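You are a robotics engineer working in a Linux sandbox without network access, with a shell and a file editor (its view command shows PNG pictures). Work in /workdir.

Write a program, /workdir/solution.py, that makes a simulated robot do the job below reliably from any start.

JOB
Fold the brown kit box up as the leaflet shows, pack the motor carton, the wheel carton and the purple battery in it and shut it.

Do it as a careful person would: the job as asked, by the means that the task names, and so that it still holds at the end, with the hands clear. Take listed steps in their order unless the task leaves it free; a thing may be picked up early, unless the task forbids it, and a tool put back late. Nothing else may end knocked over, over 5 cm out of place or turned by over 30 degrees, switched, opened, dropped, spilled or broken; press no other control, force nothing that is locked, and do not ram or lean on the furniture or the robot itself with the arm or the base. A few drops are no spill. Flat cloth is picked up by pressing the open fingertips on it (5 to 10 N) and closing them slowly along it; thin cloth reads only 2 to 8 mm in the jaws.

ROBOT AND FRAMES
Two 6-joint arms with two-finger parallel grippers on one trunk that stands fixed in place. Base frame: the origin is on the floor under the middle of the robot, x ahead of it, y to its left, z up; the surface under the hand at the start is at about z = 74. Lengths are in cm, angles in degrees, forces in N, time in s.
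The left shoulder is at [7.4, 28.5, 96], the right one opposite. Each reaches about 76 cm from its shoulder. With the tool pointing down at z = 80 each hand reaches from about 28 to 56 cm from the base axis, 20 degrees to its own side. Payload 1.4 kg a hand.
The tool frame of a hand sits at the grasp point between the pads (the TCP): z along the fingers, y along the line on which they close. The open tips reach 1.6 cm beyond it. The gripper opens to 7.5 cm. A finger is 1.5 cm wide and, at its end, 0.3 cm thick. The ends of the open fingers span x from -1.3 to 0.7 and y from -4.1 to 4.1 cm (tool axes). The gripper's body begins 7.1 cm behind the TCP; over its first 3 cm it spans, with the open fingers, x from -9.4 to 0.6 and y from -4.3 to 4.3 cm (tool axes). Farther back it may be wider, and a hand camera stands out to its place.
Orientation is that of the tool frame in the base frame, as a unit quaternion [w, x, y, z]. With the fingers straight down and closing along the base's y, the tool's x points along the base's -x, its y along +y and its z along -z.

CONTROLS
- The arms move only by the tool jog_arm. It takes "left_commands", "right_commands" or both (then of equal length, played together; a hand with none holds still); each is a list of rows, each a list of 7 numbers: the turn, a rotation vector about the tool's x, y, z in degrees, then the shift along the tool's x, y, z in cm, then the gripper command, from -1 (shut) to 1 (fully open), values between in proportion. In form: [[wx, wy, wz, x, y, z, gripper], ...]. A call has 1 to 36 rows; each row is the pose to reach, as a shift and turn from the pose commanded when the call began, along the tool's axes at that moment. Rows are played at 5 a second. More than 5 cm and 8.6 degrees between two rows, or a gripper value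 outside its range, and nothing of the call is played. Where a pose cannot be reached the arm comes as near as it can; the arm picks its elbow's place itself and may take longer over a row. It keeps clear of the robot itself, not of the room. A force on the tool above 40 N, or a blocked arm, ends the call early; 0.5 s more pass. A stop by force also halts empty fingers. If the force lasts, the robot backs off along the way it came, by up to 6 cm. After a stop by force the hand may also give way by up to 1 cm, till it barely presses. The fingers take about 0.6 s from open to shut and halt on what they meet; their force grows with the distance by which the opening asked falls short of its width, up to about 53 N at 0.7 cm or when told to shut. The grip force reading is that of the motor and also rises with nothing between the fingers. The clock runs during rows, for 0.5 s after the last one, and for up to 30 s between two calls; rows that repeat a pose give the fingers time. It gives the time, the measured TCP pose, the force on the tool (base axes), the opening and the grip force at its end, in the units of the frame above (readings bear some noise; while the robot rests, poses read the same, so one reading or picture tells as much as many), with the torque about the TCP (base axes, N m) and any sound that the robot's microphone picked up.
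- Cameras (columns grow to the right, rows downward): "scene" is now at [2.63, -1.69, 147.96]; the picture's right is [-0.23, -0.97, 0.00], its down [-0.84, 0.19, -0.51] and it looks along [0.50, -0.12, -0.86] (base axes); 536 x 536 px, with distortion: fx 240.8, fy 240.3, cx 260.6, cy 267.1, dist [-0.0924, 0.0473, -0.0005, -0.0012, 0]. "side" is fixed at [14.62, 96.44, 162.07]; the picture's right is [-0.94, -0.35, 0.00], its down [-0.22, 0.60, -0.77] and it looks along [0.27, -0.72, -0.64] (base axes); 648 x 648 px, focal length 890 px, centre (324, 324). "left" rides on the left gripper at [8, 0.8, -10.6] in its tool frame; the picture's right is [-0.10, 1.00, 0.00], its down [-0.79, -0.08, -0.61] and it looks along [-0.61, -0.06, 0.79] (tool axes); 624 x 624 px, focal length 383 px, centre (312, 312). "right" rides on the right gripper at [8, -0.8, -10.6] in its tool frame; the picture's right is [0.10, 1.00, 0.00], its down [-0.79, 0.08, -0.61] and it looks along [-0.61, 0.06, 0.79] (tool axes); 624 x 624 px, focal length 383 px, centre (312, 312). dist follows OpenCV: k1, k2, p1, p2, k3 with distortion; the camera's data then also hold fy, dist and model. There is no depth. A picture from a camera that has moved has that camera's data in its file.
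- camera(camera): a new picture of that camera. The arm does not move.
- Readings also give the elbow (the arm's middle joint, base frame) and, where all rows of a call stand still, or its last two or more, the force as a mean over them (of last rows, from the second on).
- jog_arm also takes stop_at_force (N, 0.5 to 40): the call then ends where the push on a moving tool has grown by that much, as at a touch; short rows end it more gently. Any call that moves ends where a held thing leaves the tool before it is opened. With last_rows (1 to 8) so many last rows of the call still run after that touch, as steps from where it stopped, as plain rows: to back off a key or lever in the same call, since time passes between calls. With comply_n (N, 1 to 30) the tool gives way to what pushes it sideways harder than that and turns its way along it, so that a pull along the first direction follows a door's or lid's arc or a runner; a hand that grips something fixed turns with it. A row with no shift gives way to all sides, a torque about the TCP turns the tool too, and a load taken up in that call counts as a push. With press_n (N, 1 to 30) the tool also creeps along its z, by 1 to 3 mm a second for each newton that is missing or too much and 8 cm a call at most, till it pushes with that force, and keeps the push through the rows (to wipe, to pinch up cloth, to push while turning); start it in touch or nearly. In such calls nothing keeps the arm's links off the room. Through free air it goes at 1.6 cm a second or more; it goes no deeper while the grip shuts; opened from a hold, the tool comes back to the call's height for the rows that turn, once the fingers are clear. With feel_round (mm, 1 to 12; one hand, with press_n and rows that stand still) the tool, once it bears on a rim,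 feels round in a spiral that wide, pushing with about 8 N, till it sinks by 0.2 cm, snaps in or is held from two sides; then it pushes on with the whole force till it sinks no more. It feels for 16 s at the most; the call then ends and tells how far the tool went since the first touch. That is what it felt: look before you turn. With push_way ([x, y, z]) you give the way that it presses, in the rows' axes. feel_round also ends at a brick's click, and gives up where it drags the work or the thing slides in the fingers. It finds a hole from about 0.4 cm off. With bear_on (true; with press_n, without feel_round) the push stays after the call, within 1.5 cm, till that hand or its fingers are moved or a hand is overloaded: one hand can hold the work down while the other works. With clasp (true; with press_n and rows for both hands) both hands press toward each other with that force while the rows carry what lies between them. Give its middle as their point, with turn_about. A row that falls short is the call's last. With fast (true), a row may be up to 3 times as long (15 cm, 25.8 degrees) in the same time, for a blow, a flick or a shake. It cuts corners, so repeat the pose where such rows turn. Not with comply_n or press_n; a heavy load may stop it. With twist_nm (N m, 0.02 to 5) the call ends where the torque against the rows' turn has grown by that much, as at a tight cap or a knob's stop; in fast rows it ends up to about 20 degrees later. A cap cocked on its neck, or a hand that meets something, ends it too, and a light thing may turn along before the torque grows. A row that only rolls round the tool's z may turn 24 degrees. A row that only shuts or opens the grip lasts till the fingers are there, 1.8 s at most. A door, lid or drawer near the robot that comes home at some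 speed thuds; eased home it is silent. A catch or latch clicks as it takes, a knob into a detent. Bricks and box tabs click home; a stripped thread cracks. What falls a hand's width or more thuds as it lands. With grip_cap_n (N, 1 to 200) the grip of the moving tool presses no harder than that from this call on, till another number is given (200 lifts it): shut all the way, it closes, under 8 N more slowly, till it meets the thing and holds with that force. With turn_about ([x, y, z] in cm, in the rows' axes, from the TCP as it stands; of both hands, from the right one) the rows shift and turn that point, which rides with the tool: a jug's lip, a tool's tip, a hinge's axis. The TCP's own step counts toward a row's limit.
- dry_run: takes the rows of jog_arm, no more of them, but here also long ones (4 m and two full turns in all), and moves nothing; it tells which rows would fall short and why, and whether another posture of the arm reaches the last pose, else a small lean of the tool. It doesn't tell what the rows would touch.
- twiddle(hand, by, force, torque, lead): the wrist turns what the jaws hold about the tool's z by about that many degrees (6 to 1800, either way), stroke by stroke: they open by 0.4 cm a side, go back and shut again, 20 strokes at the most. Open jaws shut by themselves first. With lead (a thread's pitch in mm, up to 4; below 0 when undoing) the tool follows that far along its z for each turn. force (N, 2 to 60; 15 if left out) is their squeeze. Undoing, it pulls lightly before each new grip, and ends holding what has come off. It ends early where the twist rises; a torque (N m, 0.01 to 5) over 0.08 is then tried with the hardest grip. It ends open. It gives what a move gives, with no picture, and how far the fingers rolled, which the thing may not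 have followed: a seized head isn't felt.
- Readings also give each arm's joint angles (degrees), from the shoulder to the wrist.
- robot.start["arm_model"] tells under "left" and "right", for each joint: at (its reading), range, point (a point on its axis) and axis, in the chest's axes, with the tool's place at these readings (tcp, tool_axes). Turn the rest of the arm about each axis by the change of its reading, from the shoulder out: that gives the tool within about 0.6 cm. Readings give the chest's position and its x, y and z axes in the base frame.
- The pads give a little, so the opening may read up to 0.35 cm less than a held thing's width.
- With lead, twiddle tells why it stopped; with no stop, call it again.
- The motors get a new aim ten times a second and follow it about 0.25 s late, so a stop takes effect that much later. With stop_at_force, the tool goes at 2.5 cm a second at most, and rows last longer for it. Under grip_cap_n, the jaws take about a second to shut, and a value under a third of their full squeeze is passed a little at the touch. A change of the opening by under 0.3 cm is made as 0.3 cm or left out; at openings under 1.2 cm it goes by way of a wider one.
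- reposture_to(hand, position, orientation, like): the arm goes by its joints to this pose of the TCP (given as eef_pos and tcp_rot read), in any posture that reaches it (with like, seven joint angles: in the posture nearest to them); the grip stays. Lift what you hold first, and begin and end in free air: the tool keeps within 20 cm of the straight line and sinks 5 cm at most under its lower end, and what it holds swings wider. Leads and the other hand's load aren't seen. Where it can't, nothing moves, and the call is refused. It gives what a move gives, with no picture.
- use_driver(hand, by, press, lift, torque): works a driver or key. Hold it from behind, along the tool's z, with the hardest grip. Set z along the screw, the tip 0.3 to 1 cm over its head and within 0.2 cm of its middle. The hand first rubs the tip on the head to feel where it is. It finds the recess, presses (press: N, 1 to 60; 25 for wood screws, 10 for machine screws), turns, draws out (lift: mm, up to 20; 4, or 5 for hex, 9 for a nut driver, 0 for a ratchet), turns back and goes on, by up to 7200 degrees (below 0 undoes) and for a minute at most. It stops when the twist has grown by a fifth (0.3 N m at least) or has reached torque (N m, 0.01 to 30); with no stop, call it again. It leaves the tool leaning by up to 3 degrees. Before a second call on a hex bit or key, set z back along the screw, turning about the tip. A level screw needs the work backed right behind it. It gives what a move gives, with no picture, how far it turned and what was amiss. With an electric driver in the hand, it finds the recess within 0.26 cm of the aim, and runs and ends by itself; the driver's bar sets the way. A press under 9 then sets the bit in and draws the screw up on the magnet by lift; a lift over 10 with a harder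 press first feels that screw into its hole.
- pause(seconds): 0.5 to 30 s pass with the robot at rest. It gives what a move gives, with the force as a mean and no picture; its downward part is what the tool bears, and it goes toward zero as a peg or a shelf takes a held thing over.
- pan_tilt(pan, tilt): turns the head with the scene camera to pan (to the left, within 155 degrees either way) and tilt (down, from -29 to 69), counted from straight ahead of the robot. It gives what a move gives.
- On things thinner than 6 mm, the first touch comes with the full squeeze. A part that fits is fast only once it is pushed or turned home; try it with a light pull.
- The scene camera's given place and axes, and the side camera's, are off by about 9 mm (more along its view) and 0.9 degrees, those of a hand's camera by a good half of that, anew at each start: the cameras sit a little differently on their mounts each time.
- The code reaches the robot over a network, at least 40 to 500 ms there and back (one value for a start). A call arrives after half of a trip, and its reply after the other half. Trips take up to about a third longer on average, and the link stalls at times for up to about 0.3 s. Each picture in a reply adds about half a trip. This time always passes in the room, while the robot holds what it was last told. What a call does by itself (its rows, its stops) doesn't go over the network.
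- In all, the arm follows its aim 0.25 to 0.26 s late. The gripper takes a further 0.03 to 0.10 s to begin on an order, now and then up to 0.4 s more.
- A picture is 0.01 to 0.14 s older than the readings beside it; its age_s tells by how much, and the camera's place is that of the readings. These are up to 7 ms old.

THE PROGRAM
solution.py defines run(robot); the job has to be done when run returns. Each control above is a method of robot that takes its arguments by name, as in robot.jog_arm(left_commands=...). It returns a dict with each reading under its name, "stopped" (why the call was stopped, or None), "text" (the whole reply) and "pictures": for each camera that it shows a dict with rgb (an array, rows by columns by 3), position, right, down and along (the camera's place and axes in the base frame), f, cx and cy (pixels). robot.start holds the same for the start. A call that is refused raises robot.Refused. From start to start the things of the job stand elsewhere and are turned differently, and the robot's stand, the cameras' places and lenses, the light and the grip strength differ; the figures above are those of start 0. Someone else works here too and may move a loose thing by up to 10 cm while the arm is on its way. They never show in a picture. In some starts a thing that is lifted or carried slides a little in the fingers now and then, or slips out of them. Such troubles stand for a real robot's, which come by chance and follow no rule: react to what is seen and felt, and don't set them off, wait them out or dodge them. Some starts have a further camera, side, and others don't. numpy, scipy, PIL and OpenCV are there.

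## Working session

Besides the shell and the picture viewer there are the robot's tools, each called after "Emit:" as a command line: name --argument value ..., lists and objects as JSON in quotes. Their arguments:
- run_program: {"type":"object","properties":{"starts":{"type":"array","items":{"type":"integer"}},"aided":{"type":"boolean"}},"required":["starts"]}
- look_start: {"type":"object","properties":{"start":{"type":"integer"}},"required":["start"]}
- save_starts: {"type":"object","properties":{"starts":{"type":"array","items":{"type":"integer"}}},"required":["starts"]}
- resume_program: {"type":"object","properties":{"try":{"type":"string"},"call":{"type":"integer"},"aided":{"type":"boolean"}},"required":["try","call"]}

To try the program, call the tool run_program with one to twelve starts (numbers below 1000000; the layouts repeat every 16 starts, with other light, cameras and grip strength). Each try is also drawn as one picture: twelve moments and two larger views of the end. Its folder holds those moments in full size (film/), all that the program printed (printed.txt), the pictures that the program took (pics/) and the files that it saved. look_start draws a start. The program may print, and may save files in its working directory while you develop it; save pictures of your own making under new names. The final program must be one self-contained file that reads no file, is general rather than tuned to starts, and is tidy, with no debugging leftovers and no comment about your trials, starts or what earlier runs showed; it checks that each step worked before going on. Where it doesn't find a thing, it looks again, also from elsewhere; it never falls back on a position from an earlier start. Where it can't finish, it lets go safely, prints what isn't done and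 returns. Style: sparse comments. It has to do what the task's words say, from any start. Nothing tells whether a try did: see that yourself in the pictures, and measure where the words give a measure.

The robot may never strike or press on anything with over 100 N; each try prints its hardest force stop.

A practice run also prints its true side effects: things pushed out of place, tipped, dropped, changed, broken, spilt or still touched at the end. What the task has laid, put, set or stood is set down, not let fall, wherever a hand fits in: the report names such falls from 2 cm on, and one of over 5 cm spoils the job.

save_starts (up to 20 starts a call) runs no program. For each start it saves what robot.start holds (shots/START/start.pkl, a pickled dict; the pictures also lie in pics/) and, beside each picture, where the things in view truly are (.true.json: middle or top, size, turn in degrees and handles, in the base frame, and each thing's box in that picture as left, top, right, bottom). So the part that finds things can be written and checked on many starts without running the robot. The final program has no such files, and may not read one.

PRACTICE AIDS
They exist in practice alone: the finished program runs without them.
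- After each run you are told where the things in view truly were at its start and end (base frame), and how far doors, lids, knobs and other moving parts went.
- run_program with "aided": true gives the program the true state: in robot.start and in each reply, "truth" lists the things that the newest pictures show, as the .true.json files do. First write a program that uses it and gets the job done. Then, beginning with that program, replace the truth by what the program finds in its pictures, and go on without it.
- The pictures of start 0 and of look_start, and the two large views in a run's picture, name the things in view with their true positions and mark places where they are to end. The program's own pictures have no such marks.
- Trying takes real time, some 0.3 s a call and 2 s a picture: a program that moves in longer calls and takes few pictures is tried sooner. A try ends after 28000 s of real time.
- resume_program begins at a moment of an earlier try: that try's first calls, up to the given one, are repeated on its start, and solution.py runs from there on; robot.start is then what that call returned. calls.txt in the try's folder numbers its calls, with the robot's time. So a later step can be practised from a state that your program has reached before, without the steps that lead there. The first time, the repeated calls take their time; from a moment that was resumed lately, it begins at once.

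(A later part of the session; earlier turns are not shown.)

```bash
cd /workdir && cat dev/kin.py dev/model.py dev/body.py
```

```text
import itertools
import math

import cv2
import numpy as np
from scipy.fft import fft2, ifft2
from scipy.optimize import least_squares
from scipy.spatial.transform import Rotation as Rot

X, Y, Z = np.eye(3)
DOWN = np.diag([-1.0, 1.0, -1.0])
HANDS = ('left', 'right')
SIDE = {'left': 1.0, 'right': -1.0}
LIMITS = np.array([[-148, 173], [-88, 118], [2, 175], [-88, 88], [2, 178], [-118, 118]], float)
V = lambda *a: np.array(a, float)


def quat_R(q):
    return Rot.from_quat([q[1], q[2], q[3], q[0]]).as_matrix()


def R_quat(R):
    q = Rot.from_matrix(R).as_quat()
    return [float(v) for v in (q[3], q[0], q[1], q[2])]


def unit(v):
    v = np.asarray(v, float)
    return v / np.linalg.norm(v)


def rot(axis, deg):
    return cv2.Rodrigues(unit(axis) * math.radians(deg))[0]


def rotvec(R):
    return np.degrees(Rot.from_matrix(R).as_rotvec())


TOOL0 = np.array([[0, 0, 1.0], [0, 1, 0], [-1, 0, 0]])


def fk(h, q, links=False):
    s = SIDE[h]
    R1 = rot(Z, -s * q[0])
    sh = V(6, 30 * s, 96) + R1 @ V(2, 0, 0)
    el = sh + R1 @ rot(Y, q[1]) @ V(0, 0, 26.4)
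    R3 = R1 @ rot(Y, q[1] + q[2] - 90)
    j4 = el + R3 @ V(24.5, 0, 6)
    R4 = R3 @ rot(Y, q[3])
    w = j4 + R4 @ V(7.4, 0, 0)
    R = R4 @ rot(Z, s * (q[4] - 90)) @ rot(X, -s * q[5]) @ TOOL0
    p = w + R @ V(4.4, 0, 16.63)
    return (p, R, (sh, el, j4, w, R4)) if links else (p, R)


def ik(h, p, R):
    s = SIDE[h]
    w = p - R @ V(4.4, 0, 16.63) - V(6, 30 * s, 96)
    yaw = math.degrees(math.atan2(w[1], w[0]))
    Rl = rot(Z, -yaw) @ R
    z = Rl[:, 2]
    side = math.degrees(math.asin(np.clip(z[1], -1, 1)))
    pitch = math.atan2(-z[2], z[0])
    r = math.hypot(w[0], w[1]) - 2 - 7.4 * math.cos(pitch)
    u = w[2] + 7.4 * math.sin(pitch)
    a, b, d = 26.4, math.hypot(24.5, 6), math.hypot(r, u)
    if d > a + b - 0.05 or d < 5:
        return None
    q2 = 90 - math.degrees(math.atan2(u, r) + math.acos((a * a + d * d - b * b) / (2 * a * d)))
    q3 = 180 - math.degrees(math.acos((a * a + b * b - d * d) / (2 * a * b))) + math.degrees(math.atan2(6, 24.5))
    pitch = math.degrees(pitch)
    M = (rot(Y, pitch) @ rot(Z, side)).T @ Rl @ TOOL0.T
    roll = math.degrees(math.atan2(M[2, 1], M[1, 1]))
    return V(-s * yaw, q2, q3, pitch + 90 - q2 - q3, 90 + s * side, -s * roll)


def margin(h, p, R):
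    q = ik(h, p, R)
    return -99.0 if q is None else float(min((q - LIMITS[:, 0]).min(), (LIMITS[:, 1] - q).min()))


def jacobian(h, q):
    p, R = fk(h, q)
    J = np.zeros((6, 6))
    for j in range(6):
        p2, R2 = fk(h, q + 0.01 * np.eye(6)[j])
        J[:3, j] = (p2 - p) / 0.01
        J[3:, j] = rotvec(R2 @ R.T) / 0.01
    return J


def turned(vector):
    return cv2.Rodrigues(np.radians(np.asarray(vector, float)))[0]


def tool(z, x):
    """The tool's axes with the fingers along z and the camera's side towards x."""
    z = unit(z)
    x = unit(np.asarray(x, float) - z * (z @ x))
    return np.column_stack([x, np.cross(z, x), z])

# The kit box in its own frame: u across, v towards the lid, w up, from the middle of the floor's underside.
CARD = 0.3


def _panels():
    both = lambda half: half + [(-u, v) for u, v in half[::-1]]
    P = {
        'floor': (None, None, both([(9.15, -8.65), (9.15, 8.62)])),
        'front wall': ('floor', (0, -8.65, 0, -1), both([(9.22, -13.45), (9.22, -8.65)])),
        'wall top': ('front wall', (0, -13.45, 0, -1), both([(8.85, -14.15), (8.85, -13.45)])),
        'inner wall': ('wall top', (0, -14.15, 0, -1), both([(3.2, -18.6), (3.4, -19.0), (6.6, -19.0), (6.8, -18.6), (8.6, -18.6), (8.8, -14.15)])),
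        'back wall': ('floor', (0, 8.62, 0, 1), both([(9.15, 8.62), (9.15, 13.5)])),
        'lid': ('back wall', (0, 13.5, 0, 1), both([(8.7, 13.5), (8.7, 29.75)])),
        'lid flap': ('lid', (0, 29.75, 0, 1), both([(8.2, 29.75), (7.0, 33.7)])),
    }
    for name, s in (('left', -1), ('right', 1)):
        m = lambda pts: [(s * u, v) for u, v in pts][::s]
        P[name + ' side'] = ('floor', (s * 9.15, 0, s, 0), m([(9.15, -8.3), (13.95, -8.3), (13.95, 8.33), (9.15, 8.33)]))
        P[name + ' front ear'] = (name + ' side', (0, -8.3, 0, -1), m([(9.4, -14.2), (12.7, -14.2), (13.7, -12.3), (13.7, -8.3), (9.4, -8.3)]))
        P[name + ' back ear'] = (name + ' side', (0, 8.33, 0, 1), m([(9.4, 8.33), (13.7, 8.33), (13.7, 12.0), (12.7, 13.8), (9.4, 13.8)]))
        P[name + ' lid wing'] = ('lid', (s * 8.7, 0, s, 0), m([(8.7, 14.1), (9.8, 14.5), (11.4, 16.15), (12.65, 18.4), (12.65, 27.5), (8.7, 29.0)]))
    return {n: (p, h, np.array(q, float)) for n, (p, h, q) in P.items()}


PANELS = _panels()
NAMES = list(PANELS)
SLOTS = [np.array([(s * 3.15, -8.25), (s * 3.15, -7.72), (s * 6.85, -7.72), (s * 6.85, -8.25)][::s]) for s in (-1, 1)]


def frames(angles):
    """For each panel the turn and shift that take it from the flat blank to its place."""
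    F = {'floor': (np.eye(3), np.zeros(3))}
    for n, (parent, hinge, _) in PANELS.items():
        if parent:
            R, t = F[parent]
            at = V(hinge[0], hinge[1], CARD / 2)
            H = rot(np.cross(V(*hinge[2:], 0), Z), angles.get(n, 0.0))
            F[n] = R @ H, t + R @ (at - H @ at)
    return F


def _sites(step=1.3):
    """Short pieces of the cut edges and creases: panel, middle, half length as a vector, and the child for a crease."""
    out = []
    for k, (n, (parent, hinge, poly)) in enumerate(PANELS.items()):
        for ring in [poly] + (SLOTS if n == 'floor' else []):
            for a, b in zip(ring, np.roll(ring, -1, 0)):
                length = np.linalg.norm(b - a)
                count = max(1, round(length / step))
                for i in range(count if length > 0.8 else 0):
                    mid = a + (b - a) * (i + 0.5) / count
                    on = [c for c, (p, h, _) in PANELS.items() if n in (c, p) and h and abs((mid - h[:2]) @ h[2:]) < 0.01]
                    if n not in on:
                        out.append((k, *mid, CARD / 2, *((b - a) / count / 2), 0, NAMES.index(on[0]) if on else -1))
    out = np.array(out)
    return out[:, 0].astype(int), out[:, 1:4], out[:, 4:7], out[:, 7].astype(int)


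SITE_PANEL, SITE_AT, SITE_HALF, SITE_CHILD = _sites()


def inside(poly, q):
    a, b = poly[:, None], np.roll(poly, -1, 0)[:, None]
    with np.errstate(divide='ignore', invalid='ignore'):
        cross = ((a[..., 1] > q[:, 1]) != (b[..., 1] > q[:, 1])) & (
            q[:, 0] < a[..., 0] + (q[:, 1] - a[..., 1]) * (b[..., 0] - a[..., 0]) / (b[..., 1] - a[..., 1]))
    return cross.sum(0) % 2 == 1


def hidden(F, eye, P, slack=0.5):
    """Which of the points P some panel hides from the eye."""
    out = np.zeros(len(P), bool)
    far = np.linalg.norm(P - eye, axis=1)
    for n, (R, t) in F.items():
        e, q = (eye - t) @ R, (P - t) @ R
        with np.errstate(divide='ignore', invalid='ignore'):
            s = (CARD / 2 - e[2]) / (q[:, 2] - e[2])
        cut = (s > 0) & ((1 - s) * far > slack) & (abs(q[:, 2] - CARD / 2) > 0.2)
        if cut.any():
            out[cut] |= inside(PANELS[n][2], e[:2] + (q[cut, :2] - e[:2]) * s[cut, None])
    return out


TABLE = 74.0
OPEN = 7.5
TIP = V(0, 0, 1.6)
SLACK = V(0.26, 1.25, 0.76, 0.71, 0.70, 0.63)  # degrees that friction keeps each joint short of its command
STIFF = V(80, 80, 80, 10, 10, 10)  # N m per radian
FLEX = 0.1  # share of a joint's give under load that its reading does not show


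class Trouble(Exception):
    pass


class Aim:
    """A true pose of the tool, given by the place p of its point `at`, with the opening and the force to exert there."""
    def __init__(s, p, R, gap=0.0, F=(0, 0, 0), at=TIP):
        s.p, s.R, s.gap, s.F, s.at = np.array(p, float), R, gap, np.array(F, float), np.array(at, float)

    @property
    def tcp(s):
        return s.p - s.R @ s.at

    def but(s, **changes):
        return Aim(**{**vars(s), **changes})

    def on(s, at):
        return s.but(p=s.tcp + s.R @ at, at=at)

    def shifted(s, *d):
        return s.but(p=s.p + np.ravel(d))

    def eased(s, shift=0.0):
        return s.but(p=s.p + shift, F=np.zeros(3))

    def towards(s, other, t):
        mix = lambda a, b: a + (b - a) * t
        return Aim(mix(s.p, other.p), s.R @ turned(rotvec(s.R.T @ other.R) * t), mix(s.gap, other.gap), mix(s.F, other.F), mix(s.at, other.at))


class Arm:
    """One arm, with the measured errors of its joints and of its camera's mount."""
    def __init__(s, name, reading):
        s.name = name
        s.offset, s.mount = np.zeros(6), np.zeros(6)
        s.slack, s.sag, s.lags = SLACK.copy(), np.zeros(6), []
        s.read(reading)
        s.rest()

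    def read(s, reading):
        s.q = ik(s.name, np.array(reading[s.name + '_eef_pos'], float), quat_R(reading[s.name + '_tcp_rot']))
        s.gap = reading[s.name + '_finger_gap']

    def rest(s):
        s.sent, s.way = s.q, np.zeros(6)
        s.aim = Aim(*fk(s.name, s.q + s.offset), s.gap, at=np.zeros(3)).on(TIP)

    def strain(s):
        """Degrees by which the load keeps each joint from its command."""
        return s.sent + s.sag - s.q - s.way * s.slack

    def pose(s):
        return fk(s.name, s.q + s.offset - FLEX * s.strain())

    def place(s, at=None):
        p, R = s.pose()
        return p + R @ (s.aim.at if at is None else at)

    def joints(s, aim):
        q = ik(s.name, aim.tcp, aim.R)
        return None if q is None else q - s.offset

    def room(s, aim):
        """Degrees left to the nearest joint limit."""
        q = s.joints(aim)
        return -99.0 if q is None else min((q - LIMITS[:, 0]).min(), (LIMITS[:, 1] - q).min())

    def levers(s, q, at):
        J = jacobian(s.name, q + s.offset)
        return 0.573 * J[:3].T + np.cross(J[3:].T, fk(s.name, q + s.offset)[1] @ at / 100)

    def commands(s, aims):
        """Joint commands that reach the aims against friction and press with their force."""
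        before, way, out = s.joints(s.aim), s.way, []
        for aim in aims:
            if s.room(aim) < 1.0:
                raise Trouble(f'the {s.name} hand cannot reach {aim.p.round(1)}')
            q = s.joints(aim)
            way, before = np.clip(way + (q - before) / 0.15, -1, 1), q
            push = np.degrees(s.levers(q, aim.at) @ aim.F / STIFF) * (1 + FLEX) if aim.F.any() else 0
            out.append((np.clip(q + way * s.slack - s.sag + push, LIMITS[:, 0] + 0.3, LIMITS[:, 1] - 0.3), way, aim))
        return out

    def learn(s):
        """Refits friction and sag from where the arm has come to rest in free air."""
        s.lags.append((s.way, s.q - s.sent + s.way * SLACK))
        way, lag = map(np.array, zip(*s.lags[-30:]))
        for j in range(6):
            A = np.c_[-way[:, j], np.ones(len(way))] * (abs(way[:, j, None]) > 0.9)
            more, s.sag[j] = np.linalg.solve(A.T @ A + np.diag([0.7, 1.5]), A.T @ lag[:, j])
            s.slack[j] = SLACK[j] + more

    def force(s):
        """The force exerted at the aim's point, from the joints' springs less their friction."""
        torque = STIFF * np.radians(s.strain())
        w = 1 / (STIFF * np.radians(s.slack))
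        return np.linalg.lstsq(s.levers(s.q, s.aim.at) * w[:, None], torque * w, rcond=None)[0]

    def camera(s, q, eye, offset=None, mount=None):
        p, R = fk(s.name, q + (s.offset if offset is None else offset))
        mount = s.mount if mount is None else mount
        return p + R @ (eye[0] + mount[:3]), R @ turned(mount[3:]) @ eye[1]


class Body:
    def __init__(s, robot):
        s.robot = robot
        s.arm = {h: Arm(h, robot.start) for h in HANDS}

    def call(s, control, **arguments):
        try:
            reply = getattr(s.robot, control)(**arguments)
        except s.robot.Refused as why:
            raise Trouble(f'{control} was refused: {why}')
        for arm in s.arm.values():
            if arm.name + '_eef_pos' in reply:
                arm.read(reply)
        return reply

    def settle(s, hand, aim):
        """Goes to the aim through free air, and so learns the commanded pose anew."""
        arm = s.arm[hand]
        before, arm.sent = arm.q, arm.joints(aim)
        p, R = fk(hand, arm.sent)
        s.call('reposture_to', hand=hand, position=p.tolist(), orientation=R_quat(R))
        arm.way = np.clip((arm.sent - before) / SLACK, -1, 1)
        arm.aim = Aim(*arm.pose(), arm.aim.gap, at=np.zeros(3)).on(TIP)

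    def recover(s):
        """Draws both hands back from whatever they touch."""
        rows = {h + '_commands': [[0, 0, 0, 0, 0, -back, min(a.gap + 1.5, OPEN) / 3.75 - 1] for back in (0, 0, 2, 4, 6)] for h, a in s.arm.items()}
        s.call('jog_arm', **rows)
        for h, arm in s.arm.items():
            arm.rest()
            s.settle(h, arm.aim.shifted(0, 2 * SIDE[h], 5))

    def go(s, step=2.0, turn=4.5, rows=1, hold=0, by_joints=False, **options):
        """Moves the named hands together through an aim or a list of aims each."""
        goals = {h: options.pop(h) for h in HANDS if h in options}
        goals = {h: [s.arm[h].aim] + (g if isinstance(g, list) else [g]) for h, g in goals.items()}
        paths = {h: [] for h in goals}
        for k in range(max(map(len, goals.values())) - 1):
            legs = {h: (g[min(k, len(g) - 1)], g[min(k + 1, len(g) - 1)]) for h, g in goals.items()}
            n = max(max(np.linalg.norm(b.tcp - a.tcp) / step, np.linalg.norm(rotvec(a.R.T @ b.R)) / turn,
                        np.linalg.norm(b.F - a.F) / 2.5, rows) for a, b in legs.values())
            for h, (a, b) in legs.items():
                shares = np.linspace(0, 1, math.ceil(n) + 1)[1:]
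                if by_joints:
                    q0, q1 = ik(h, a.tcp, a.R), ik(h, b.tcp, b.R)
                    if q1 is None:
                        raise Trouble(f'the {h} hand cannot reach {b.p.round(1)}')
                    paths[h] += [Aim(*fk(h, q0 + (q1 - q0) * t), b.gap, at=np.zeros(3)).on(b.at) for t in shares]
                else:
                    paths[h] += [a.towards(b, t) for t in shares]
        return s.play({h: p + p[-1:] * hold for h, p in paths.items()}, **options)

    def play(s, paths, **options):
        hands = list(paths)
        now, plan = [(s.arm[h].sent,) for h in hands], []
        for row in zip(*[s.arm[h].commands(paths[h]) for h in hands]):
            poses = [(fk(h, a[0]), fk(h, b[0])) for h, a, b in zip(hands, now, row)]
            n = max(max(np.linalg.norm(a[0] - b[0]) / 4.6, np.linalg.norm(rotvec(a[1].T @ b[1])) / 8.0, 1) for a, b in poses)
            n = math.ceil(n / 3 if options.get('fast') else n)
            plan += [[(a[0] + (b[0] - a[0]) * (i + 1) / n, *b[1:]) for a, b in zip(now, row)] for i in range(n)]
            now = row
        size = math.ceil(len(plan) / math.ceil(len(plan) / 36))
        for first in range(0, len(plan), size):
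            part, commands = plan[first:first + size], {}
            for k, h in enumerate(hands):
                p0, R0 = fk(h, s.arm[h].sent)
                rows = [(*fk(h, row[k][0]), row[k][2].gap) for row in part]
                commands[h + '_commands'] = [[*rotvec(R0.T @ R).tolist(), *(R0.T @ (p - p0)).tolist(), float(np.clip(gap / 3.75 - 1, -1, 1))]
                                             for p, R, gap in rows]
            reply = s.call('jog_arm', **commands, **options)
            for h, last in zip(hands, part[-1]):
                s.arm[h].sent, s.arm[h].way, s.arm[h].aim = last
            if reply['stopped'] or 'out of reach' in reply['text']:
                for h in hands:
                    s.arm[h].rest()
                raise Trouble(reply['stopped'] or 'a move fell short')
        return reply

    def swing(s, **goals):
        s.go(step=3.0, turn=5.5, hold=2, by_joints=True, **goals)
        for h in goals:
            s.arm[h].learn()

    def view(s, camera):
        view = View(s.call('camera', camera=camera)['pictures'][camera])
        view.arm = s.arm.get(camera)
        if view.arm:
            view.q = view.arm.q
            p, R = fk(camera, view.q)
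            view.eye = R.T @ (view.p - p), R.T @ view.R
            view.p, view.R = view.arm.camera(view.q, view.eye)
        return cardish(view)
```

```bash
cd /workdir && cat dev/see.py dev/sight.py dev/debug.py
```

```text
class View:
    """A picture with its camera; R holds the camera's right, down and along as columns."""
    def __init__(s, pic):
        s.rgb = pic['rgb']
        s.p, s.R = np.array(pic['position'], float), np.array([pic['right'], pic['down'], pic['along']], float).T
        s.K = np.array([[pic['f'], 0, pic['cx']], [0, pic.get('fy', pic['f']), pic['cy']], [0, 0, 1]], float)
        if 'dist' in pic:
            s.rgb = cv2.undistort(s.rgb, s.K, np.array(pic['dist'], float))
        c = cv2.GaussianBlur(s.rgb.astype(np.float32), (0, 0), 0.6)
        s.grey = np.log(c[..., :2].mean(2) + 10)
        s.free = np.ones(s.grey.shape, np.uint8)

    def project(s, P, pose=None):
        p, R = pose or (s.p, s.R)
        q = (P - p) @ R
        return q[..., :2] / np.maximum(q[..., 2:], 1e-3) * s.K.diagonal()[:2] + s.K[:2, 2]

    def ground(s, uv, z):
        d = np.concatenate([(uv - s.K[:2, 2]) / s.K.diagonal()[:2], np.ones_like(uv[..., :1])], -1) @ s.R.T
        return s.p + d * (z - s.p[2]) / d[..., 2:]

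    def sample(s, image, uv):
        flat = uv.reshape(len(uv), -1, 2).astype(np.float32)
        return cv2.remap(image, flat, None, cv2.INTER_LINEAR, borderMode=cv2.BORDER_CONSTANT).reshape(uv.shape[:-1])


def placed(angles):
    F = frames(angles)
    R = np.array([F[n][0] for n in NAMES])[SITE_PANEL]
    t = np.array([F[n][1] for n in NAMES])[SITE_PANEL]
    return F, R, np.einsum('nij,nj->ni', R, SITE_AT) + t


class Edges:
    """How well the picture shows each piece of edge, at offsets across its expected place."""
    def __init__(s, view, pose, angles, reach, which=None):
        eye = pose[0]
        F, R, P = placed(angles)
        half, up = np.einsum('nij,nj->ni', R, SITE_HALF), R[:, :, 2]
        out = np.cross(half, up)
        out /= np.linalg.norm(out, axis=1, keepdims=True)
        look = eye - P
        face = np.sign((look * up).sum(1))
        crease = SITE_CHILD >= 0
        bend = np.array([angles.get(n, 0.0) for n in NAMES])[SITE_CHILD] * crease
        shows = ~crease & ((look * out).sum(1) > 0)
        s.lift = np.where(shows, 0, face * CARD / 2)[:, None] * up
        s.lift -= (crease * face * CARD / 2 * np.tan(np.radians(np.clip(bend, 0, 100)) / 2))[:, None] * out
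        P = P + s.lift
        uv = view.project(P, pose)
        along = (view.project(P + half, pose) - view.project(P - half, pose)) / 2
        length = np.linalg.norm(along, axis=1)
        normal = along[:, ::-1] * [-1, 1] / (length[:, None] + 1e-6)
        across = lambda d: abs(((view.project(P + d, pose) - uv) * normal).sum(1))
        width = np.where(crease, across(0.3 * out), shows * across(CARD / 2 * up))
        ok = (((P - eye) @ pose[1][:, 2]) > 4) & (length > 1.5) & (view.sample(view.free, uv) > 0)
        ok &= ~crease | (abs((look * up).sum(1)) > 0.15 * np.linalg.norm(look, axis=1))
        if which is not None:
            ok &= which
        ok[ok] = ~hidden(F, eye, P[ok])
        s.view, s.ids = view, np.flatnonzero(ok)
        s.uv, s.normal, s.lift = uv[ok], normal[ok], s.lift[ok]
        s.offsets = np.arange(-reach, reach + 0.1, 0.5)
        if not ok.any():
            s.odds = np.zeros((0, len(s.offsets)))
            return
        pad = 16
        steps = np.arange(-reach - pad / 2, reach + pad / 2 + 0.1, 0.5)
        grid = (s.uv[:, None, None] + steps[:, None, None] * s.normal[:, None, None]
                + np.linspace(-0.85, 0.85, 9)[:, None] * along[ok][:, None, None])
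        grey, seen = view.sample(view.grey, grid).mean(2), view.sample(view.free, grid).min(2) > 0
        rows, mid = np.arange(len(grey))[:, None], np.arange(len(s.offsets)) + pad
        at = lambda k: grey[rows, mid + k]
        flank = np.clip(np.round(2 * width[ok] + 3), 4, pad).astype(int)[:, None]
        core = np.clip(np.round(width[ok]), 1, 4).astype(int)[:, None]
        line = np.minimum(at(flank), at(-flank)) - (at(core) + at(0) + at(-core)) / 3
        step = abs(at(2) + at(3) - at(-2) - at(-3) - 0.3 * (at(8) - at(-8))) / 2
        flat = (crease & (bend < 20))[ok, None]
        sure = (shows & (width > 0.6))[ok, None]
        strength = np.where(flat, line / 0.018, np.where(sure, np.maximum(line / 0.05, np.minimum(step / 0.04, 0.8)),
                                                         np.maximum(line / 0.05, step / 0.025)))
        strength = np.maximum(strength, 0)
        odds = 0.05 + strength ** 2 / (1 + strength ** 2) * (1 + 0.15 * np.minimum(strength, 6))
        valid = seen[rows, mid] & seen[rows, mid + flank] & seen[rows, mid - flank]
        s.odds = np.where(valid, odds, 0.2)

    def shift(s, pose, P):
        return ((s.view.project(P[s.ids] + s.lift, pose) - s.uv) * s.normal).sum(1)

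    def match(s, shift, sigma):
        """The likely offset of each piece near the given one, and its weight."""
        near = np.exp(-0.5 * ((s.offsets - shift[:, None]) / sigma) ** 2)
        w = near * s.odds ** 2
        total = w.sum(1) + 1e-9
        level = total / (near.sum(1) + 1e-9)
        return (w * s.offsets).sum(1) / total, level / (level + 0.1)

    def score(s, shift):
        k = np.clip(np.round((shift - s.offsets[0]) * 2), 0, len(s.offsets) - 1).astype(int)
        return np.log(s.odds[np.arange(len(k)), k] / 0.2)


def refine(views, state, x0, spread, sigmas=(6, 4, 3, 2, 1.5, 1), which=None):
    """Fits x to the edges in the views; state(x) gives each camera's pose in the box's frame, and the angles."""
    x = np.array(x0, float)
    for sigma in sigmas:
        poses, angles = state(x)
        edges = [Edges(v, p, angles, np.ceil(3 * sigma + 2), which) for v, p in zip(views, poses)]

        def shifts(x):
            poses, angles = state(x)
            P = placed(angles)[2]
            return [e.shift(p, P) for e, p in zip(edges, poses)]
        zero = np.concatenate(shifts(x))
        J = np.array([np.concatenate(shifts(x + 0.01 * d)) - zero for d in np.eye(len(x))]).T / 0.01
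        cuts, dx = np.cumsum([len(e.ids) for e in edges])[:-1], np.zeros(len(x))
        for _ in range(8):
            now = np.split(J @ dx, cuts)
            aim, w = map(np.concatenate, zip(*[e.match(d, sigma) for e, d in zip(edges, now)]))
            w = w / (1.0 + 0.3 * sigma ** 2)
            info = J.T @ (J * w[:, None])
            new = np.linalg.solve(info + np.diag(spread ** -2.0), J.T @ (w * aim) + (x0 - x) / spread ** 2)
            dx += 1.5 * (new - dx)
        x += dx
    scores = [e.score(d) for e, d in zip(edges, np.split(J @ dx, cuts))]
    return x, info, edges, scores


def cardish(view):
    """Leaves out of the view what is not coloured like card or wood."""
    c = cv2.GaussianBlur(view.rgb.astype(np.float32), (0, 0), 1.5)
    warm = (c[..., 0] - c[..., 2]) / (c[..., 0] + 8)
    other = cv2.morphologyEx((warm < 0.3).astype(np.uint8), cv2.MORPH_OPEN, np.ones((7, 7)))
    view.free = 1 - cv2.dilate(other, np.ones((7, 7)))
    return view


def search(view, middle, reach, yaws, scale, count=4):
    """The likeliest places (x, y, yaw) of the flat blank within reach of middle."""
    n = cv2.getOptimalDFTSize(int(2 * (reach + 36) * scale))
    axis = (np.arange(n) - n // 2) / scale
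    P = np.stack([*np.meshgrid(middle[0] + axis, middle[1] + axis), np.full((n, n), middle[2] + CARD)], -1)
    uv = view.project(P)
    seen = cv2.erode(view.sample(view.free, uv) * ((P - view.p) @ view.R[:, 2] > 3), np.ones((5, 5)))
    g = cv2.GaussianBlur(view.sample(cv2.GaussianBlur(view.grey, (0, 0), 0.1 + scale / 4), uv), (0, 0), 0.3 * scale)
    xx, yy, xy = (cv2.Sobel(g, -1, *d, ksize=3) for d in ((2, 0), (0, 2), (1, 1)))
    lines = (xx - yy + 2j * xy) * (xx + yy > 0) * seen
    lines /= abs(lines) + 4 * np.median(abs(lines[lines != 0])) if lines.any() else 1
    spectrum = fft2(lines.astype(np.complex64))
    at = np.concatenate([SITE_AT + t * SITE_HALF for t in (-0.75, -0.25, 0.25, 0.75)]) @ [1, 1j, 0]
    way = np.tile(SITE_HALF @ [1, 1j, 0], 4)
    near = abs(axis) <= reach
    found = []
    for yaw in yaws:
        turn = np.exp(1j * np.radians(yaw))
        q, pattern = at * turn * scale, np.zeros((n, n), np.complex64)
        np.add.at(pattern, (np.round(q.imag).astype(int), np.round(q.real).astype(int)), -(way * turn) ** 2 / abs(way))
        fit = ifft2(spectrum * fft2(pattern).conj()).real[near][:, near]
        i, j = np.unravel_index(fit.argmax(), fit.shape)
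        found.append((fit[i, j], middle[0] + axis[near][j], middle[1] + axis[near][i], yaw))
    best = []
    for _, *x in sorted(found, reverse=True):
        if all((abs(np.subtract(x, b)) > (2, 2, 3)).any() for b in best):
            best.append(np.array(x))
    return best[:count]


PARKED = {h: Aim((27, 42 * SIDE[h], 98), DOWN, OPEN) for h in HANDS}


class Box:
    """Where the box is believed to stand, and how far each panel is folded."""
    def __init__(s, x, y, yaw):
        s.angles = {n: 0.0 for n in NAMES[1:]}
        s.move(x, y, yaw)

    def move(s, x, y, yaw):
        s.place = V(x, y, yaw)
        s.o, s.R = V(x, y, TABLE), rot(Z, yaw)

    def at(s, *uvw):
        return s.o + s.R @ np.ravel(uvw)

    def local(s, p):
        return (p - s.o) @ s.R

    def aim(s, p, R, gap=0.0, F=(0, 0, 0), at=TIP):
        return Aim(s.at(p), s.R @ R, gap, s.R @ F, at)


def fit_blank(view, guesses, spread, sigmas):
    """The camera's pose over the flat blank: score, pose, and the information on shifts and turns about a point ahead of it."""
    best = None
    ahead = view.R[:, 2] * 15
    for x, y, yaw in guesses:
        B = rot(Z, yaw)
        pivot, arm, R = B.T @ (view.p + ahead - (x, y, TABLE)), -B.T @ ahead, B.T @ view.R
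        state = lambda d: ([(pivot + d[:3] + turned(d[3:]) @ arm, turned(d[3:]) @ R)], {})
        d, info, _, (score,) = refine([view], state, np.zeros(6), spread, sigmas)
        if best is None or score.sum() > best[0].sum():
            best = score, state(d)[0][0], info
    return best if len(best[0]) > 50 and best[0].mean() > 0.85 else None


def find_blank(body):
    for pan, tilt in ((None, None), (10, 55), (-10, 62), (25, 62)):
        if pan is not None:
            body.call('pan_tilt', pan=pan, tilt=tilt)
        view = body.view('scene')
        guesses = search(view, V(42, 8, TABLE), 26, np.arange(-180, 180, 2), 3)
        fit = fit_blank(view, guesses, V(3, 3, 1, 0.7, 0.7, 3), (2, 1.5, 1, 1))
        if fit:
            p, R = fit[1]
            yaw = rotvec(view.R @ R.T)[2]
            aside = rot(Z, yaw) @ (p - R[:, 2] * p[2] / R[2, 2])
            return Box(*(view.ground(view.K[:2, 2], TABLE) - aside)[:2], yaw)
    raise Trouble('the flat box was not found')


def fingertips(views):
    """The ends of the open fingers in the picture and on the tool; they are dark in every view."""
    red = np.max([cv2.GaussianBlur(v.rgb[..., 0].astype(np.float32), (0, 0), 0.5) for v in views], 0)
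    ends, found = np.array([(0.5, s * (OPEN / 2 + 0.15), 1.55) for s in (-1, 1)]), []
    for corner in views[0].project(ends, views[0].eye).astype(int) - 40:
        w = cv2.resize(red[corner[1]:corner[1] + 90, corner[0]:corner[0] + 80], None, fx=4, fy=4, interpolation=cv2.INTER_CUBIC)
        dark = w < (np.percentile(w[200:], 5) + np.median(w[:200])) / 2
        labels = cv2.connectedComponents(cv2.morphologyEx(dark.astype(np.uint8), cv2.MORPH_OPEN, np.ones((9, 9))))[1]
        ys, xs = np.nonzero(labels == np.bincount(labels[-1], minlength=2)[1:].argmax() + 1)
        if not len(ys):
            raise Trouble('a fingertip does not show in its camera')
        found.append(corner + V(xs[ys < ys.min() + 16].mean() + 0.5, ys.min()) / 4 - 0.5)
    return np.array(found), ends


def survey_poses(arm, box, count):
    """Poses over the blank that differ widely in their joints, the first looking straight down."""
    poses = []
    for v, out, across, roll in itertools.product((-6, 8), (0.1, 0.5, 0.9), (-0.5, 0, 0.5), (-90, -45, 0, 45, 90)):
        target = box.at(0, v, 0)
        radial = unit(target - (6, 30 * SIDE[arm.name], TABLE))
        R = tool(radial * out + np.cross(Z, radial) * across - Z, rot(Z, roll) @ -radial)
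        aim = Aim(target - R[:, 2] * 11 / math.sqrt(-R[2, 2]) - R[:, 0] * 2, R, OPEN)
        parts = aim.p + np.array([(8, 0, -12), (-9, 0, -12), (0, 0, -20)]) @ R.T
        if arm.room(aim) > 10 and parts[:, 0].min() > 24 and parts[:, 2].min() > TABLE + 10 and parts[:, 0].max() < box.o[0] + 14:
            poses.append((aim, arm.joints(aim), (R @ V(-0.3, 0, 0.95))[2]))
    if len(poses) < count:
        raise Trouble(f'the box is out of the {arm.name} hand\'s reach')
    chosen = [min(poses, key=lambda p: p[2])]
    while len(chosen) < count:
        chosen.append(max(poses, key=lambda p: min(np.linalg.norm((p[1] - c[1]) * (2, 2, 2, 1, 1, 0.6)) for c in chosen)))
    return [c[0] for c in chosen]


def adjust(body, box, rough, sightings, tips):
    """Fits the joints' errors, the cameras' mounts and the blank's place to all that was seen."""
    def misses(x):
        B, out = rot(Z, x[2]), [(x[:3] - rough) / body.doubt]
        for h, errors in zip(HANDS, x[3:].reshape(2, 12)):
            out.append(errors / np.repeat([3.5, 0.5, 0.5], [6, 3, 3]))
            for view, (p, R), weight in sightings[h]:
                P, C = view.arm.camera(view.q, view.eye, errors[:6], errors[6:])
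                P, C = B.T @ (P - (*x[:2], TABLE)), B.T @ C
                out.append(weight @ np.r_[P + 15 * C[:, 2] - p - 15 * R[:, 2], rotvec(C @ R.T)])
            if h in tips:
                view, pixels, ends = tips[h]
                out.append((view.project(ends, (view.eye[0] + errors[6:9], turned(errors[9:]) @ view.eye[1])) - pixels).ravel())
        return np.concatenate(out)
    x = np.concatenate([box.place] + [np.r_[a.offset, a.mount] for a in body.arm.values()])
    x = least_squares(misses, x, loss='soft_l1', f_scale=2.0, x_scale='jac', max_nfev=30).x
    box.move(*x[:3])
    for arm, errors in zip(body.arm.values(), x[3:].reshape(2, 12)):
        arm.offset, arm.mount = errors[:6], errors[6:]
        arm.aim = Aim(*fk(arm.name, arm.sent - arm.way * arm.slack + arm.sag + arm.offset), arm.aim.gap, at=np.zeros(3)).on(TIP)
    return misses(x)


def calibrate(body, box):
    rough, sightings, tips = box.place, {h: [] for h in HANDS}, {}
    for h, arm in body.arm.items():
        views = []
        for aim in survey_poses(arm, box, 10):
            body.swing(**{h: aim})
            view = body.view(h)
            views.append(view)
            fit = fit_blank(view, [box.place], V(1, 1, 1, 2, 2, 2), (6, 4, 3, 2, 1.5, 1)) if sightings[h] else None
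            fit = fit or fit_blank(view, search(view, box.o, 7, box.place[2] + np.arange(-12, 13, 1.5), 4), V(3, 3, 3, 6, 6, 3), (10, 8, 6, 4, 3, 2, 1.5, 1, 1))
            if fit:
                noise = np.linalg.inv(fit[2] + 1e-3 * np.eye(6)) + np.diag(np.repeat([0.12, 0.3], 3) ** 2)
                sightings[h].append((view, fit[1], np.linalg.cholesky(np.linalg.inv(noise)).T))
                if len(sightings[h]) >= 6:
                    tips[h] = (view, *fingertips(views))
                m = adjust(body, box, rough, sightings, tips)
                print(h, len(fit[0]), round(fit[0].mean(), 2), 'rms', np.sqrt((m ** 2).mean()).round(2), arm.offset.round(1), arm.mount.round(2), box.place.round(2))  #DEV
            else: print(h, 'missed')  #DEV
            if h in tips:
                break
        else:
            raise Trouble(f'the {h} camera did not make out the flat box')
        body.swing(**{h: PARKED[h]})


import builtins, pickle, time, base64, zlib, traceback
np.set_printoptions(suppress=True, linewidth=220, precision=2)
_out = open('out.txt', 'w')
def print(*a):
    builtins.print(*a, file=_out, flush=True)

class D:
    T, fresh, log, pics, calls, clock, last, cps = {}, [], [], [], 0, 0.0, None, {}

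def _note(r):
    for t in r.get('truth') or []:
        D.T[t['name'].replace('brown kit box ', '')] = t
    D.fresh = [t['name'].replace('brown kit box ', '') for t in r.get('truth') or []]
    if 'clock' in r: D.clock = r['clock']
    if 'left_eef_pos' in r: D.last = r

_call = Body.call
def _logged(s, control, **kw):
    r = _call(s, control, **kw)
    D.calls += 1
    _note(r)
    D.log.append((D.calls, control, {k: v for k, v in r.items() if k not in ('pictures', 'truth', 'text')}))
    if control == 'camera':
        D.pics.append(dict(call=D.calls, cam=kw['camera'], pic=r['pictures'][kw['camera']], truth=r.get('truth'), arms={h: dict(vars(a), aim=dict(vars(a.aim))) for h, a in s.arm.items()}))
    else:
        for line in r['text'].split('\n'):
            k = line.split(':')[0]
            if not (k.startswith(('left_', 'right_', 'chest', 'head', 'clock')) or 'joints allow' in k or 'so far' in k):
                print('   !!', D.calls, line)
    return r
Body.call = _logged

def true_box(box):
    t = D.T['brown kit box']
    box.move(*t['centre'][:2], t['yaw'])
    for n in NAMES[1:]:
        if n in D.T and 'now' in D.T[n]: box.angles[n] = D.T[n]['now']

SHORT = {n: ''.join(w[0] for w in n.split()).upper() for n in NAMES}
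SHORT.update({'lid': 'LID', 'lid flap': 'FLAP'})
def state(body, box, tag='', *hands):
    t = D.T.get('brown kit box')
    msg = f"[{D.calls} {D.clock:.0f}s] {tag}:"
    if t:
        d = box.local(V(*t['centre']))
        msg += f" box {d[0]:.1f} {d[1]:.1f} {d[2]:.1f} y{(t['yaw'] - box.place[2] + 180) % 360 - 180:.0f} t{t['tilt']:.0f} | " + ' '.join(f"{SHORT[n]} {D.T[n]['now']:.0f}" for n in D.fresh if n in SHORT and 'now' in D.T[n] and abs(D.T[n]['now']) > 0.5)
    f = lambda v: ','.join(f'{x:.1f}' for x in v)
    for h in hands:
        a = body.arm[h]
        msg += f" | {h[0]} {f(box.local(a.place()))} e {f((a.place() - a.aim.p) @ box.R)} F {','.join(f'{x:.0f}' for x in a.force() @ box.R)} g {a.gap:.1f}/{D.last[h + '_gripper_force']:.0f}"
    print(msg)
    D.cps[D.calls] = snapshot(body, box)

def snapshot(body, box):
    arms = {h: dict(vars(a), aim=dict(vars(a.aim))) for h, a in body.arm.items()}
    return pickle.dumps(dict(arms=arms, box=vars(box), calls=D.calls, T=D.T))

def checkpoint(name, body, box):
    D.cps[name] = snapshot(body, box)
    print('checkpoint', name, 'call', D.calls)

def restore(robot):
    S = pickle.loads(zlib.decompress(base64.b64decode(SAVED)))
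    body = Body.__new__(Body); body.robot = robot; body.arm = {}
    for h, d in S['arms'].items():
        a = body.arm[h] = Arm.__new__(Arm); vars(a).update(d); a.aim = Aim(**d['aim'])
    box = Box(0, 0, 0); vars(box).update(S['box'])
    D.calls, D.T = S['calls'], S['T']
    if type(robot).__name__ == 'Mock': robot.resume(body, D.T)
    return body, box

def begin(robot):
    body = Body(robot)
    body.doubt = V(1.5, 1.5, 0.9)
    for h in HANDS:
        body.settle(h, PARKED[h])
    box = find_blank(body)
    state(body, box, 'scene')
    if D.T:
        true_box(box); body.doubt = V(0.03, 0.03, 0.1)
    if type(robot).__name__ != 'Mock': calibrate(body, box)
    for a in body.arm.values(): print(a.slack, a.sag)
    checkpoint('cal', body, box)
    return body, box

def run(robot):
    _note(robot.start)
    body = None
    try:
        body, box = restore(robot) if 'SAVED' in globals() else begin(robot)
        if type(robot).__name__ == 'Mock': robot.body, robot.box = body, box
        exp(body, box)
    except Trouble as e:
        print('FAILED', e, [f'{f.name}:{f.lineno}' for f in traceback.extract_tb(e.__traceback__)][1:4])
        if body: 
            state(body, box, 'at failure', *HANDS)
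            body.call('camera', camera='side' if 'side' in robot.start.get('pictures', {}) or globals().get('HAS_SIDE') else 'scene')
    finally:
        pickle.dump((D.log, D.pics), open('log.pkl', 'wb'))
        pickle.dump(D.cps, open('cps.pkl', 'wb'))


MOCK = lambda body: type(body.robot).__name__ == 'Mock'
def look(body, box, **fake):
    if MOCK(body):
        box.angles.update({k.replace('_', ' '): v for k, v in fake.items()}); return
    body.view('side' if globals().get('HAS_SIDE', True) else 'scene')
    state(body, box, 'look')
    true_box(box)
    D.cps[D.calls] = snapshot(body, box)

def attempt(body, box, f, *a, **k):
    try:
        f(body, box, *a, **k)
    except Trouble as e:
        print(f.__name__, a, e)
        if not MOCK(body):
            state(body, box, 'stop', *HANDS); body.recover()
```

```bash
cd /workdir && cat mk.py dev/mock.py show.sh dev/calls.py dev/lib.py dev/e36.py dev/e37.py; ls runs | tail -5; cat tmp/h2.py
```

```text
#!/usr/bin/env python3
# mk.py exp.py [run checkpoint]
import sys, base64, zlib, glob, os, pickle
mods=[m for m in ('kin','model','see','body','sight','job','debug') if os.path.exists(f'/workdir/dev/{m}.py')]
s=''.join(open(f'/workdir/dev/{m}.py').read() for m in mods)+'\n\n'+open(f'/workdir/dev/{sys.argv[1]}.py').read()
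if len(sys.argv)>2:
    d=glob.glob(f'/workdir/runs/{sys.argv[2]}*')[0]; k=sys.argv[3]; raw=open(f'{d}/cp_{k}.pkl','rb').read() if os.path.exists(f'{d}/cp_{k}.pkl') else pickle.load(open(f'{d}/cps.pkl','rb'))[int(k) if k.isdigit() else k]
    n=int(d.split('start')[1])
    s+=f'\nSAVED={base64.b64encode(zlib.compress(raw))!r}\nHAS_SIDE={os.path.exists(d+"/pics/000_side.png") or os.path.exists(f"/workdir/shots/{n}/pics/000_side.png")}\n'
    print('resume',os.path.basename(d),pickle.loads(raw)['calls'])
open('/workdir/solution.py','w').write(s)
import sys, json, glob, os, runpy, pickle
sys.path.insert(0,'/workdir/dev')
from kin import *
import coll
class Mock:
    body=None
    class Refused(Exception): pass
    def __init__(s, n):
        s.start=pickle.load(open(f'/workdir/shots/{n}/start.pkl','rb'))
        T={}
        for f in glob.glob(f'/workdir/shots/{n}/pics/*.true.json'):
            for t in json.load(open(f))['things']: T[t['name']]=t
        if len(sys.argv)>4: T['brown kit box']['centre'][:2]=map(float,sys.argv[2:4]); T['brown kit box']['yaw']=float(sys.argv[4])
        s.start['truth']=list(T.values()); s.trace=[]; s.near={}
        s.cur=dict(s.start,text='clock: 0'); s.P={h:(np.array(s.start[h+'_eef_pos']),quat_R(s.start[h+'_tcp_rot'])) for h in HANDS}
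    def resume(s, body, T):
        s.cur['truth']=list(T.values())
        for h,a in body.arm.items(): s.P[h]=fk(h,a.sent); s.put(h,*fk(h,a.q))
    def put(s,h,p,R): s.cur[h+'_eef_pos']=list(p); s.cur[h+'_tcp_rot']=R_quat(R)
    def reposture_to(s,hand,position,orientation):
        s.P[hand]=np.array(position),quat_R(orientation); s.put(hand,*s.P[hand]); return dict(s.cur)
    def jog_arm(s, left_commands=None, right_commands=None, **kw):
        part=sys._getframe(3).f_locals['part']; hands=sys._getframe(3).f_locals['hands']; body=sys._getframe(3).f_locals['s']
        f=sys._getframe(3); 
        while f.f_code.co_name in ('play','go','swing','<lambda>','push','land','leave'): f=f.f_back
        for row in part:
            Q={h:(row[hands.index(h)][0],row[hands.index(h)][2]) if h in hands else (body.arm[h].sent,body.arm[h].aim) for h in HANDS}
            A={h:ik(h,Q[h][1].tcp,Q[h][1].R) for h in HANDS}; g={h:Q[h][1].gap for h in HANDS}
            v=[coll.apart(A['left'],A['right'],*g.values()),coll.apart(Q['left'][0],Q['right'][0],*g.values()),min(min(coll.plate(h,A[h],g[h]),coll.plate(h,Q[h][0],g[h])) for h in HANDS),min(coll.floor(h,A[h],g[h]) for h in HANDS),min(body.arm[h].room(Q[h][1]) for h in HANDS),0]
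            k=f'{f.f_code.co_name}:{f.f_lineno}:{f.f_locals.get("side","")}'; s.near[k]=np.minimum(s.near.get(k,99),v)
        off=np.max([abs(r[0]-body.arm[h].joints(r[2])) for row in part for h,r in zip(hands,row)],0); s.near[k][5]=min(s.near[k][5],-max(np.linalg.norm(rotvec(fk(h,r[0])[1].T@fk(h,body.arm[h].joints(r[2]))[1])) for h,r in zip(hands,part[-1])))
        if os.environ.get('OFF') and off.max()>9: print(sys._getframe(1).f_globals['D'].calls+1,k,off.round(0),np.max([np.linalg.norm(fk(h,r[0])[0]-fk(h,body.arm[h].joints(r[2]))[0]) for row in part for h,r in zip(hands,row)]).round(1))
        for row in part: s.trace.append({h:(dict(vars(row[hands.index(h)][2])) if h in hands else dict(vars(body.arm[h].aim))) for h in HANDS})
        for h,rows in (('left',left_commands),('right',right_commands)):
            if rows is None: continue
            assert 1<=len(rows)<=36
            p0,R0=s.P[h]; pp,Rp=p0,R0
            for row in rows:
                R=R0@turned(row[:3]); p=p0+R0@row[3:6]
                k=3 if kw.get('fast') else 1
                assert np.linalg.norm(p-pp)<=5*k and np.linalg.norm(rotvec(R.T@Rp))<=8.6*k, ('row too long',np.linalg.norm(p-pp),np.linalg.norm(rotvec(R.T@Rp)))
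                pp,Rp=p,R
            s.P[h]=(p,R); s.put(h,*fk(h,body.arm[h].joints(part[-1][hands.index(h)][2]))); s.cur[h+'_finger_gap']=(rows[-1][6]+1)*3.75 or (6.0 if kw.get('grip_cap_n',200)<30 else 0)
        s.cur['clock']+=len(part)*0.2+0.7
        return dict(s.cur)
    def camera(s,camera): return dict(pictures={camera:s.start['pictures'].get(camera,s.start['pictures']['scene'])},truth=s.cur['truth'])
    def pause(s,seconds): return s.cur
    def pan_tilt(s,**k): return s.cur
if __name__=='__main__':
    os.chdir('/workdir/tmp')
    m=Mock(int(sys.argv[1])); runpy.run_path(os.environ.get('SOL','/workdir/solution.py'))['run'](m); pickle.dump(m.trace,open('trace.pkl','wb'))
    bad=[l for l in open('out.txt') if 'FAILED' in l]
    print(bad or 'mock ok', round(m.cur['clock']))
    for k,v in m.near.items():
        if (v<(2,1.5,1,0.5,4,-15)).any(): print('  near',k,'arms/sent/plate/table/joint/endlag',v.round(1))
#!/bin/bash
# show.sh [cols] [size]: output and pictures of the newest run
R=${RUN:-$(ls -d runs/* | tail -1)}; echo $R; cat $R/out.txt 2>/dev/null | cut -c1-260; tail -5 $R/printed.txt | cut -c1-300
F=$(ls $R/pics/*.png | grep -v /000_); [ -n "$F" ] && python3 dev/mont.py tmp/a.png ${1:-4} ${2:-480} $F
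# calls.py run first last : readings of a run in the box frame
import sys; exec(open('/workdir/dev/lib.py').read())
d=glob.glob(f'/workdir/runs/{sys.argv[1]}*')[0]
log,pics=pickle.load(open(d+'/log.pkl','rb')); cps=pickle.load(open(d+'/cps.pkl','rb'))
S=pickle.loads(cps[min((k for k in cps if isinstance(k,int)),key=lambda k:abs(k-int(sys.argv[2])))]); box=Box(*S['box']['place'])
for n,c,r in log:
    if int(sys.argv[2])<=n<=int(sys.argv[3]) and 'left_eef_pos' in r:
        out=[]
        for h in HANDS:
            a=S['arms'][h]; q=ik(h,np.array(r[h+'_eef_pos']),quat_R(r[h+'_tcp_rot'])); p,R=fk(h,q+a['offset']); g=r[h+'_finger_gap']
            out+=[h[0],box.local(p+R@V(.6,g/2,1.6)).round(1),box.local(p+R@V(.6,-g/2,1.6)).round(1),(np.array(r[h+'_force'])@box.R).round(0)]
        print(n,c[:5],*out,r['stopped'] or '')
import sys,pickle,json,glob,os,time
for _f in ('kin','model','see','body','sight'): exec(open(f'/workdir/dev/{_f}.py').read())
np.set_printoptions(suppress=True,linewidth=200,precision=2)
def draw(view,pose,angles,scores=None,edges=None,k=1):
    im=cv2.resize(view.rgb[...,::-1],None,fx=k,fy=k,interpolation=cv2.INTER_CUBIC).copy()
    e=Edges(view,pose,angles,2); sc=e.score(np.zeros(len(e.ids)))
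    for p,s in zip(e.uv,sc): cv2.circle(im,(int((p[0]+.5)*k*8-4),int((p[1]+.5)*k*8-4)),10,(0,255,0) if s>0.3 else (0,0,255) if s<-0.3 else (0,255,255),-1,cv2.LINE_AA,3)
    return im
def grid(ims,cols,sz=None,out='/workdir/tmp/a.png'):
    ims=[cv2.resize(i,(sz,sz),interpolation=cv2.INTER_AREA) if sz else i for i in ims]
    while len(ims)%cols: ims.append(ims[0]*0)
    cv2.imwrite(out,np.vstack([np.hstack(ims[i:i+cols]) for i in range(0,len(ims),cols)]))
def start(n): return pickle.load(open(f'/workdir/shots/{n}/start.pkl','rb'))
def truth(n):
    return {t['name'].replace('brown kit box ',''):t for f in glob.glob(f'/workdir/shots/{n}/pics/*.true.json') for t in json.load(open(f))['things']}
def truebox(T): t=T['brown kit box']; return Box(*t['centre'][:2],t['yaw'])
def exp(body, box):
    true_box(box)
    for side in ('left', 'right'):
        attempt(body, box, start_side, side); look(body, box, **{side + '_side': 13})
    for side in ('right', 'left'):
        attempt(body, box, raise_side, side); look(body, box, **{side + '_side': 55})
    for side in ('left', 'right'):
        home(body, box)
        attempt(body, box, overfold_side, side); look(body, box, **{side + '_side': 75})
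    home(body, box); body.view('left'); body.view('right')
def exp(body, box):
    h = 'left'; arm = body.arm[h]
    body.swing(right=PARKED['right'])
    a = Aim((45.6, 0, TABLE + 0.3), leaning(h, 40), 4, at=V(0.6, 0, 1.6))
    big = a.but(F=V(-0.3, 0, -1) * 20)
    def t1(): body.go(left=[big] * 12 + [a])
    def t2(): body.go(left=big, stop_at_force=39); body.go(left=a)
    def t3(): body.go(left=big); body.go(left=a)
    def t4(): body.go(left=big, hold=10); body.go(left=a)
    for t in (t1, t2, t3, t4):
        try:
            body.swing(**{h: a.shifted(3 * Z)}); body.go(**{h: a})
            t(); print(t.__name__, 'ok')
            body.go(left=a.shifted(3 * Z))
        except Trouble as e:
            print(t.__name__, str(e)[:60])
            if not MOCK(body): body.settle(h, a.shifted(4 * Z))
065_start11
066_start11
067_start11
068_start11
069_start11
exec(open('/workdir/dev/lib.py').read()); exec(open('/workdir/dev/job.py').read())
sys.path.insert(0,'/workdir/dev'); import coll
box=Box(38.5,12,0)
A={h:Arm(h,start(11)) for h in HANDS}
def rep(tag,h,u,v,R,n):
    a=box.aim((u,v,1.5),R,5,at=V(.6,np.sign(R[:,1]@n)*2.5,1.6)); q=ik(h,a.tcp,a.R)
    if q is None or margin(h,a.tcp,a.R)<4: return
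    L=A[h].levers(q,a.at); C=100*L.T@np.diag(1/STIFF)@L; K=np.linalg.inv(C)
    fr=abs(np.linalg.inv(L.T@np.diag(1/STIFF)@L)@L.T@np.diag(np.radians(SLACK))).sum(1)
    s=-n[0]
    print(tag,h,v,'Kxx %.1f Kxz %.1f Kzz %.1f | Cxx %.2f Cxz %.2f Czz %.2f'%(K[0,0],K[0,2]*s,K[2,2],C[0,0],C[0,2]*s,C[2,2]),'friction',fr.round(1),'plate %.1f'%coll.plate(h,q,5),'margin %.0f'%margin(h,a.tcp,a.R))
rep('far','left',13.7,11,rot(-Y,-8)@leaning('left',32),X)
rep('far','left',13.7,2.5,rot(-Y,-4)@leaning('left',32),X)
for h,v in (('right',-11),('right',11),('left',11),('left',-11)):
    for lean in (32,15,0,-15):
        for ramp in (8,):
            rep(f'near lean {lean} ramp {ramp}',h,-13.7,v,rot(Y,-ramp)@leaning(h,lean),-X)
```

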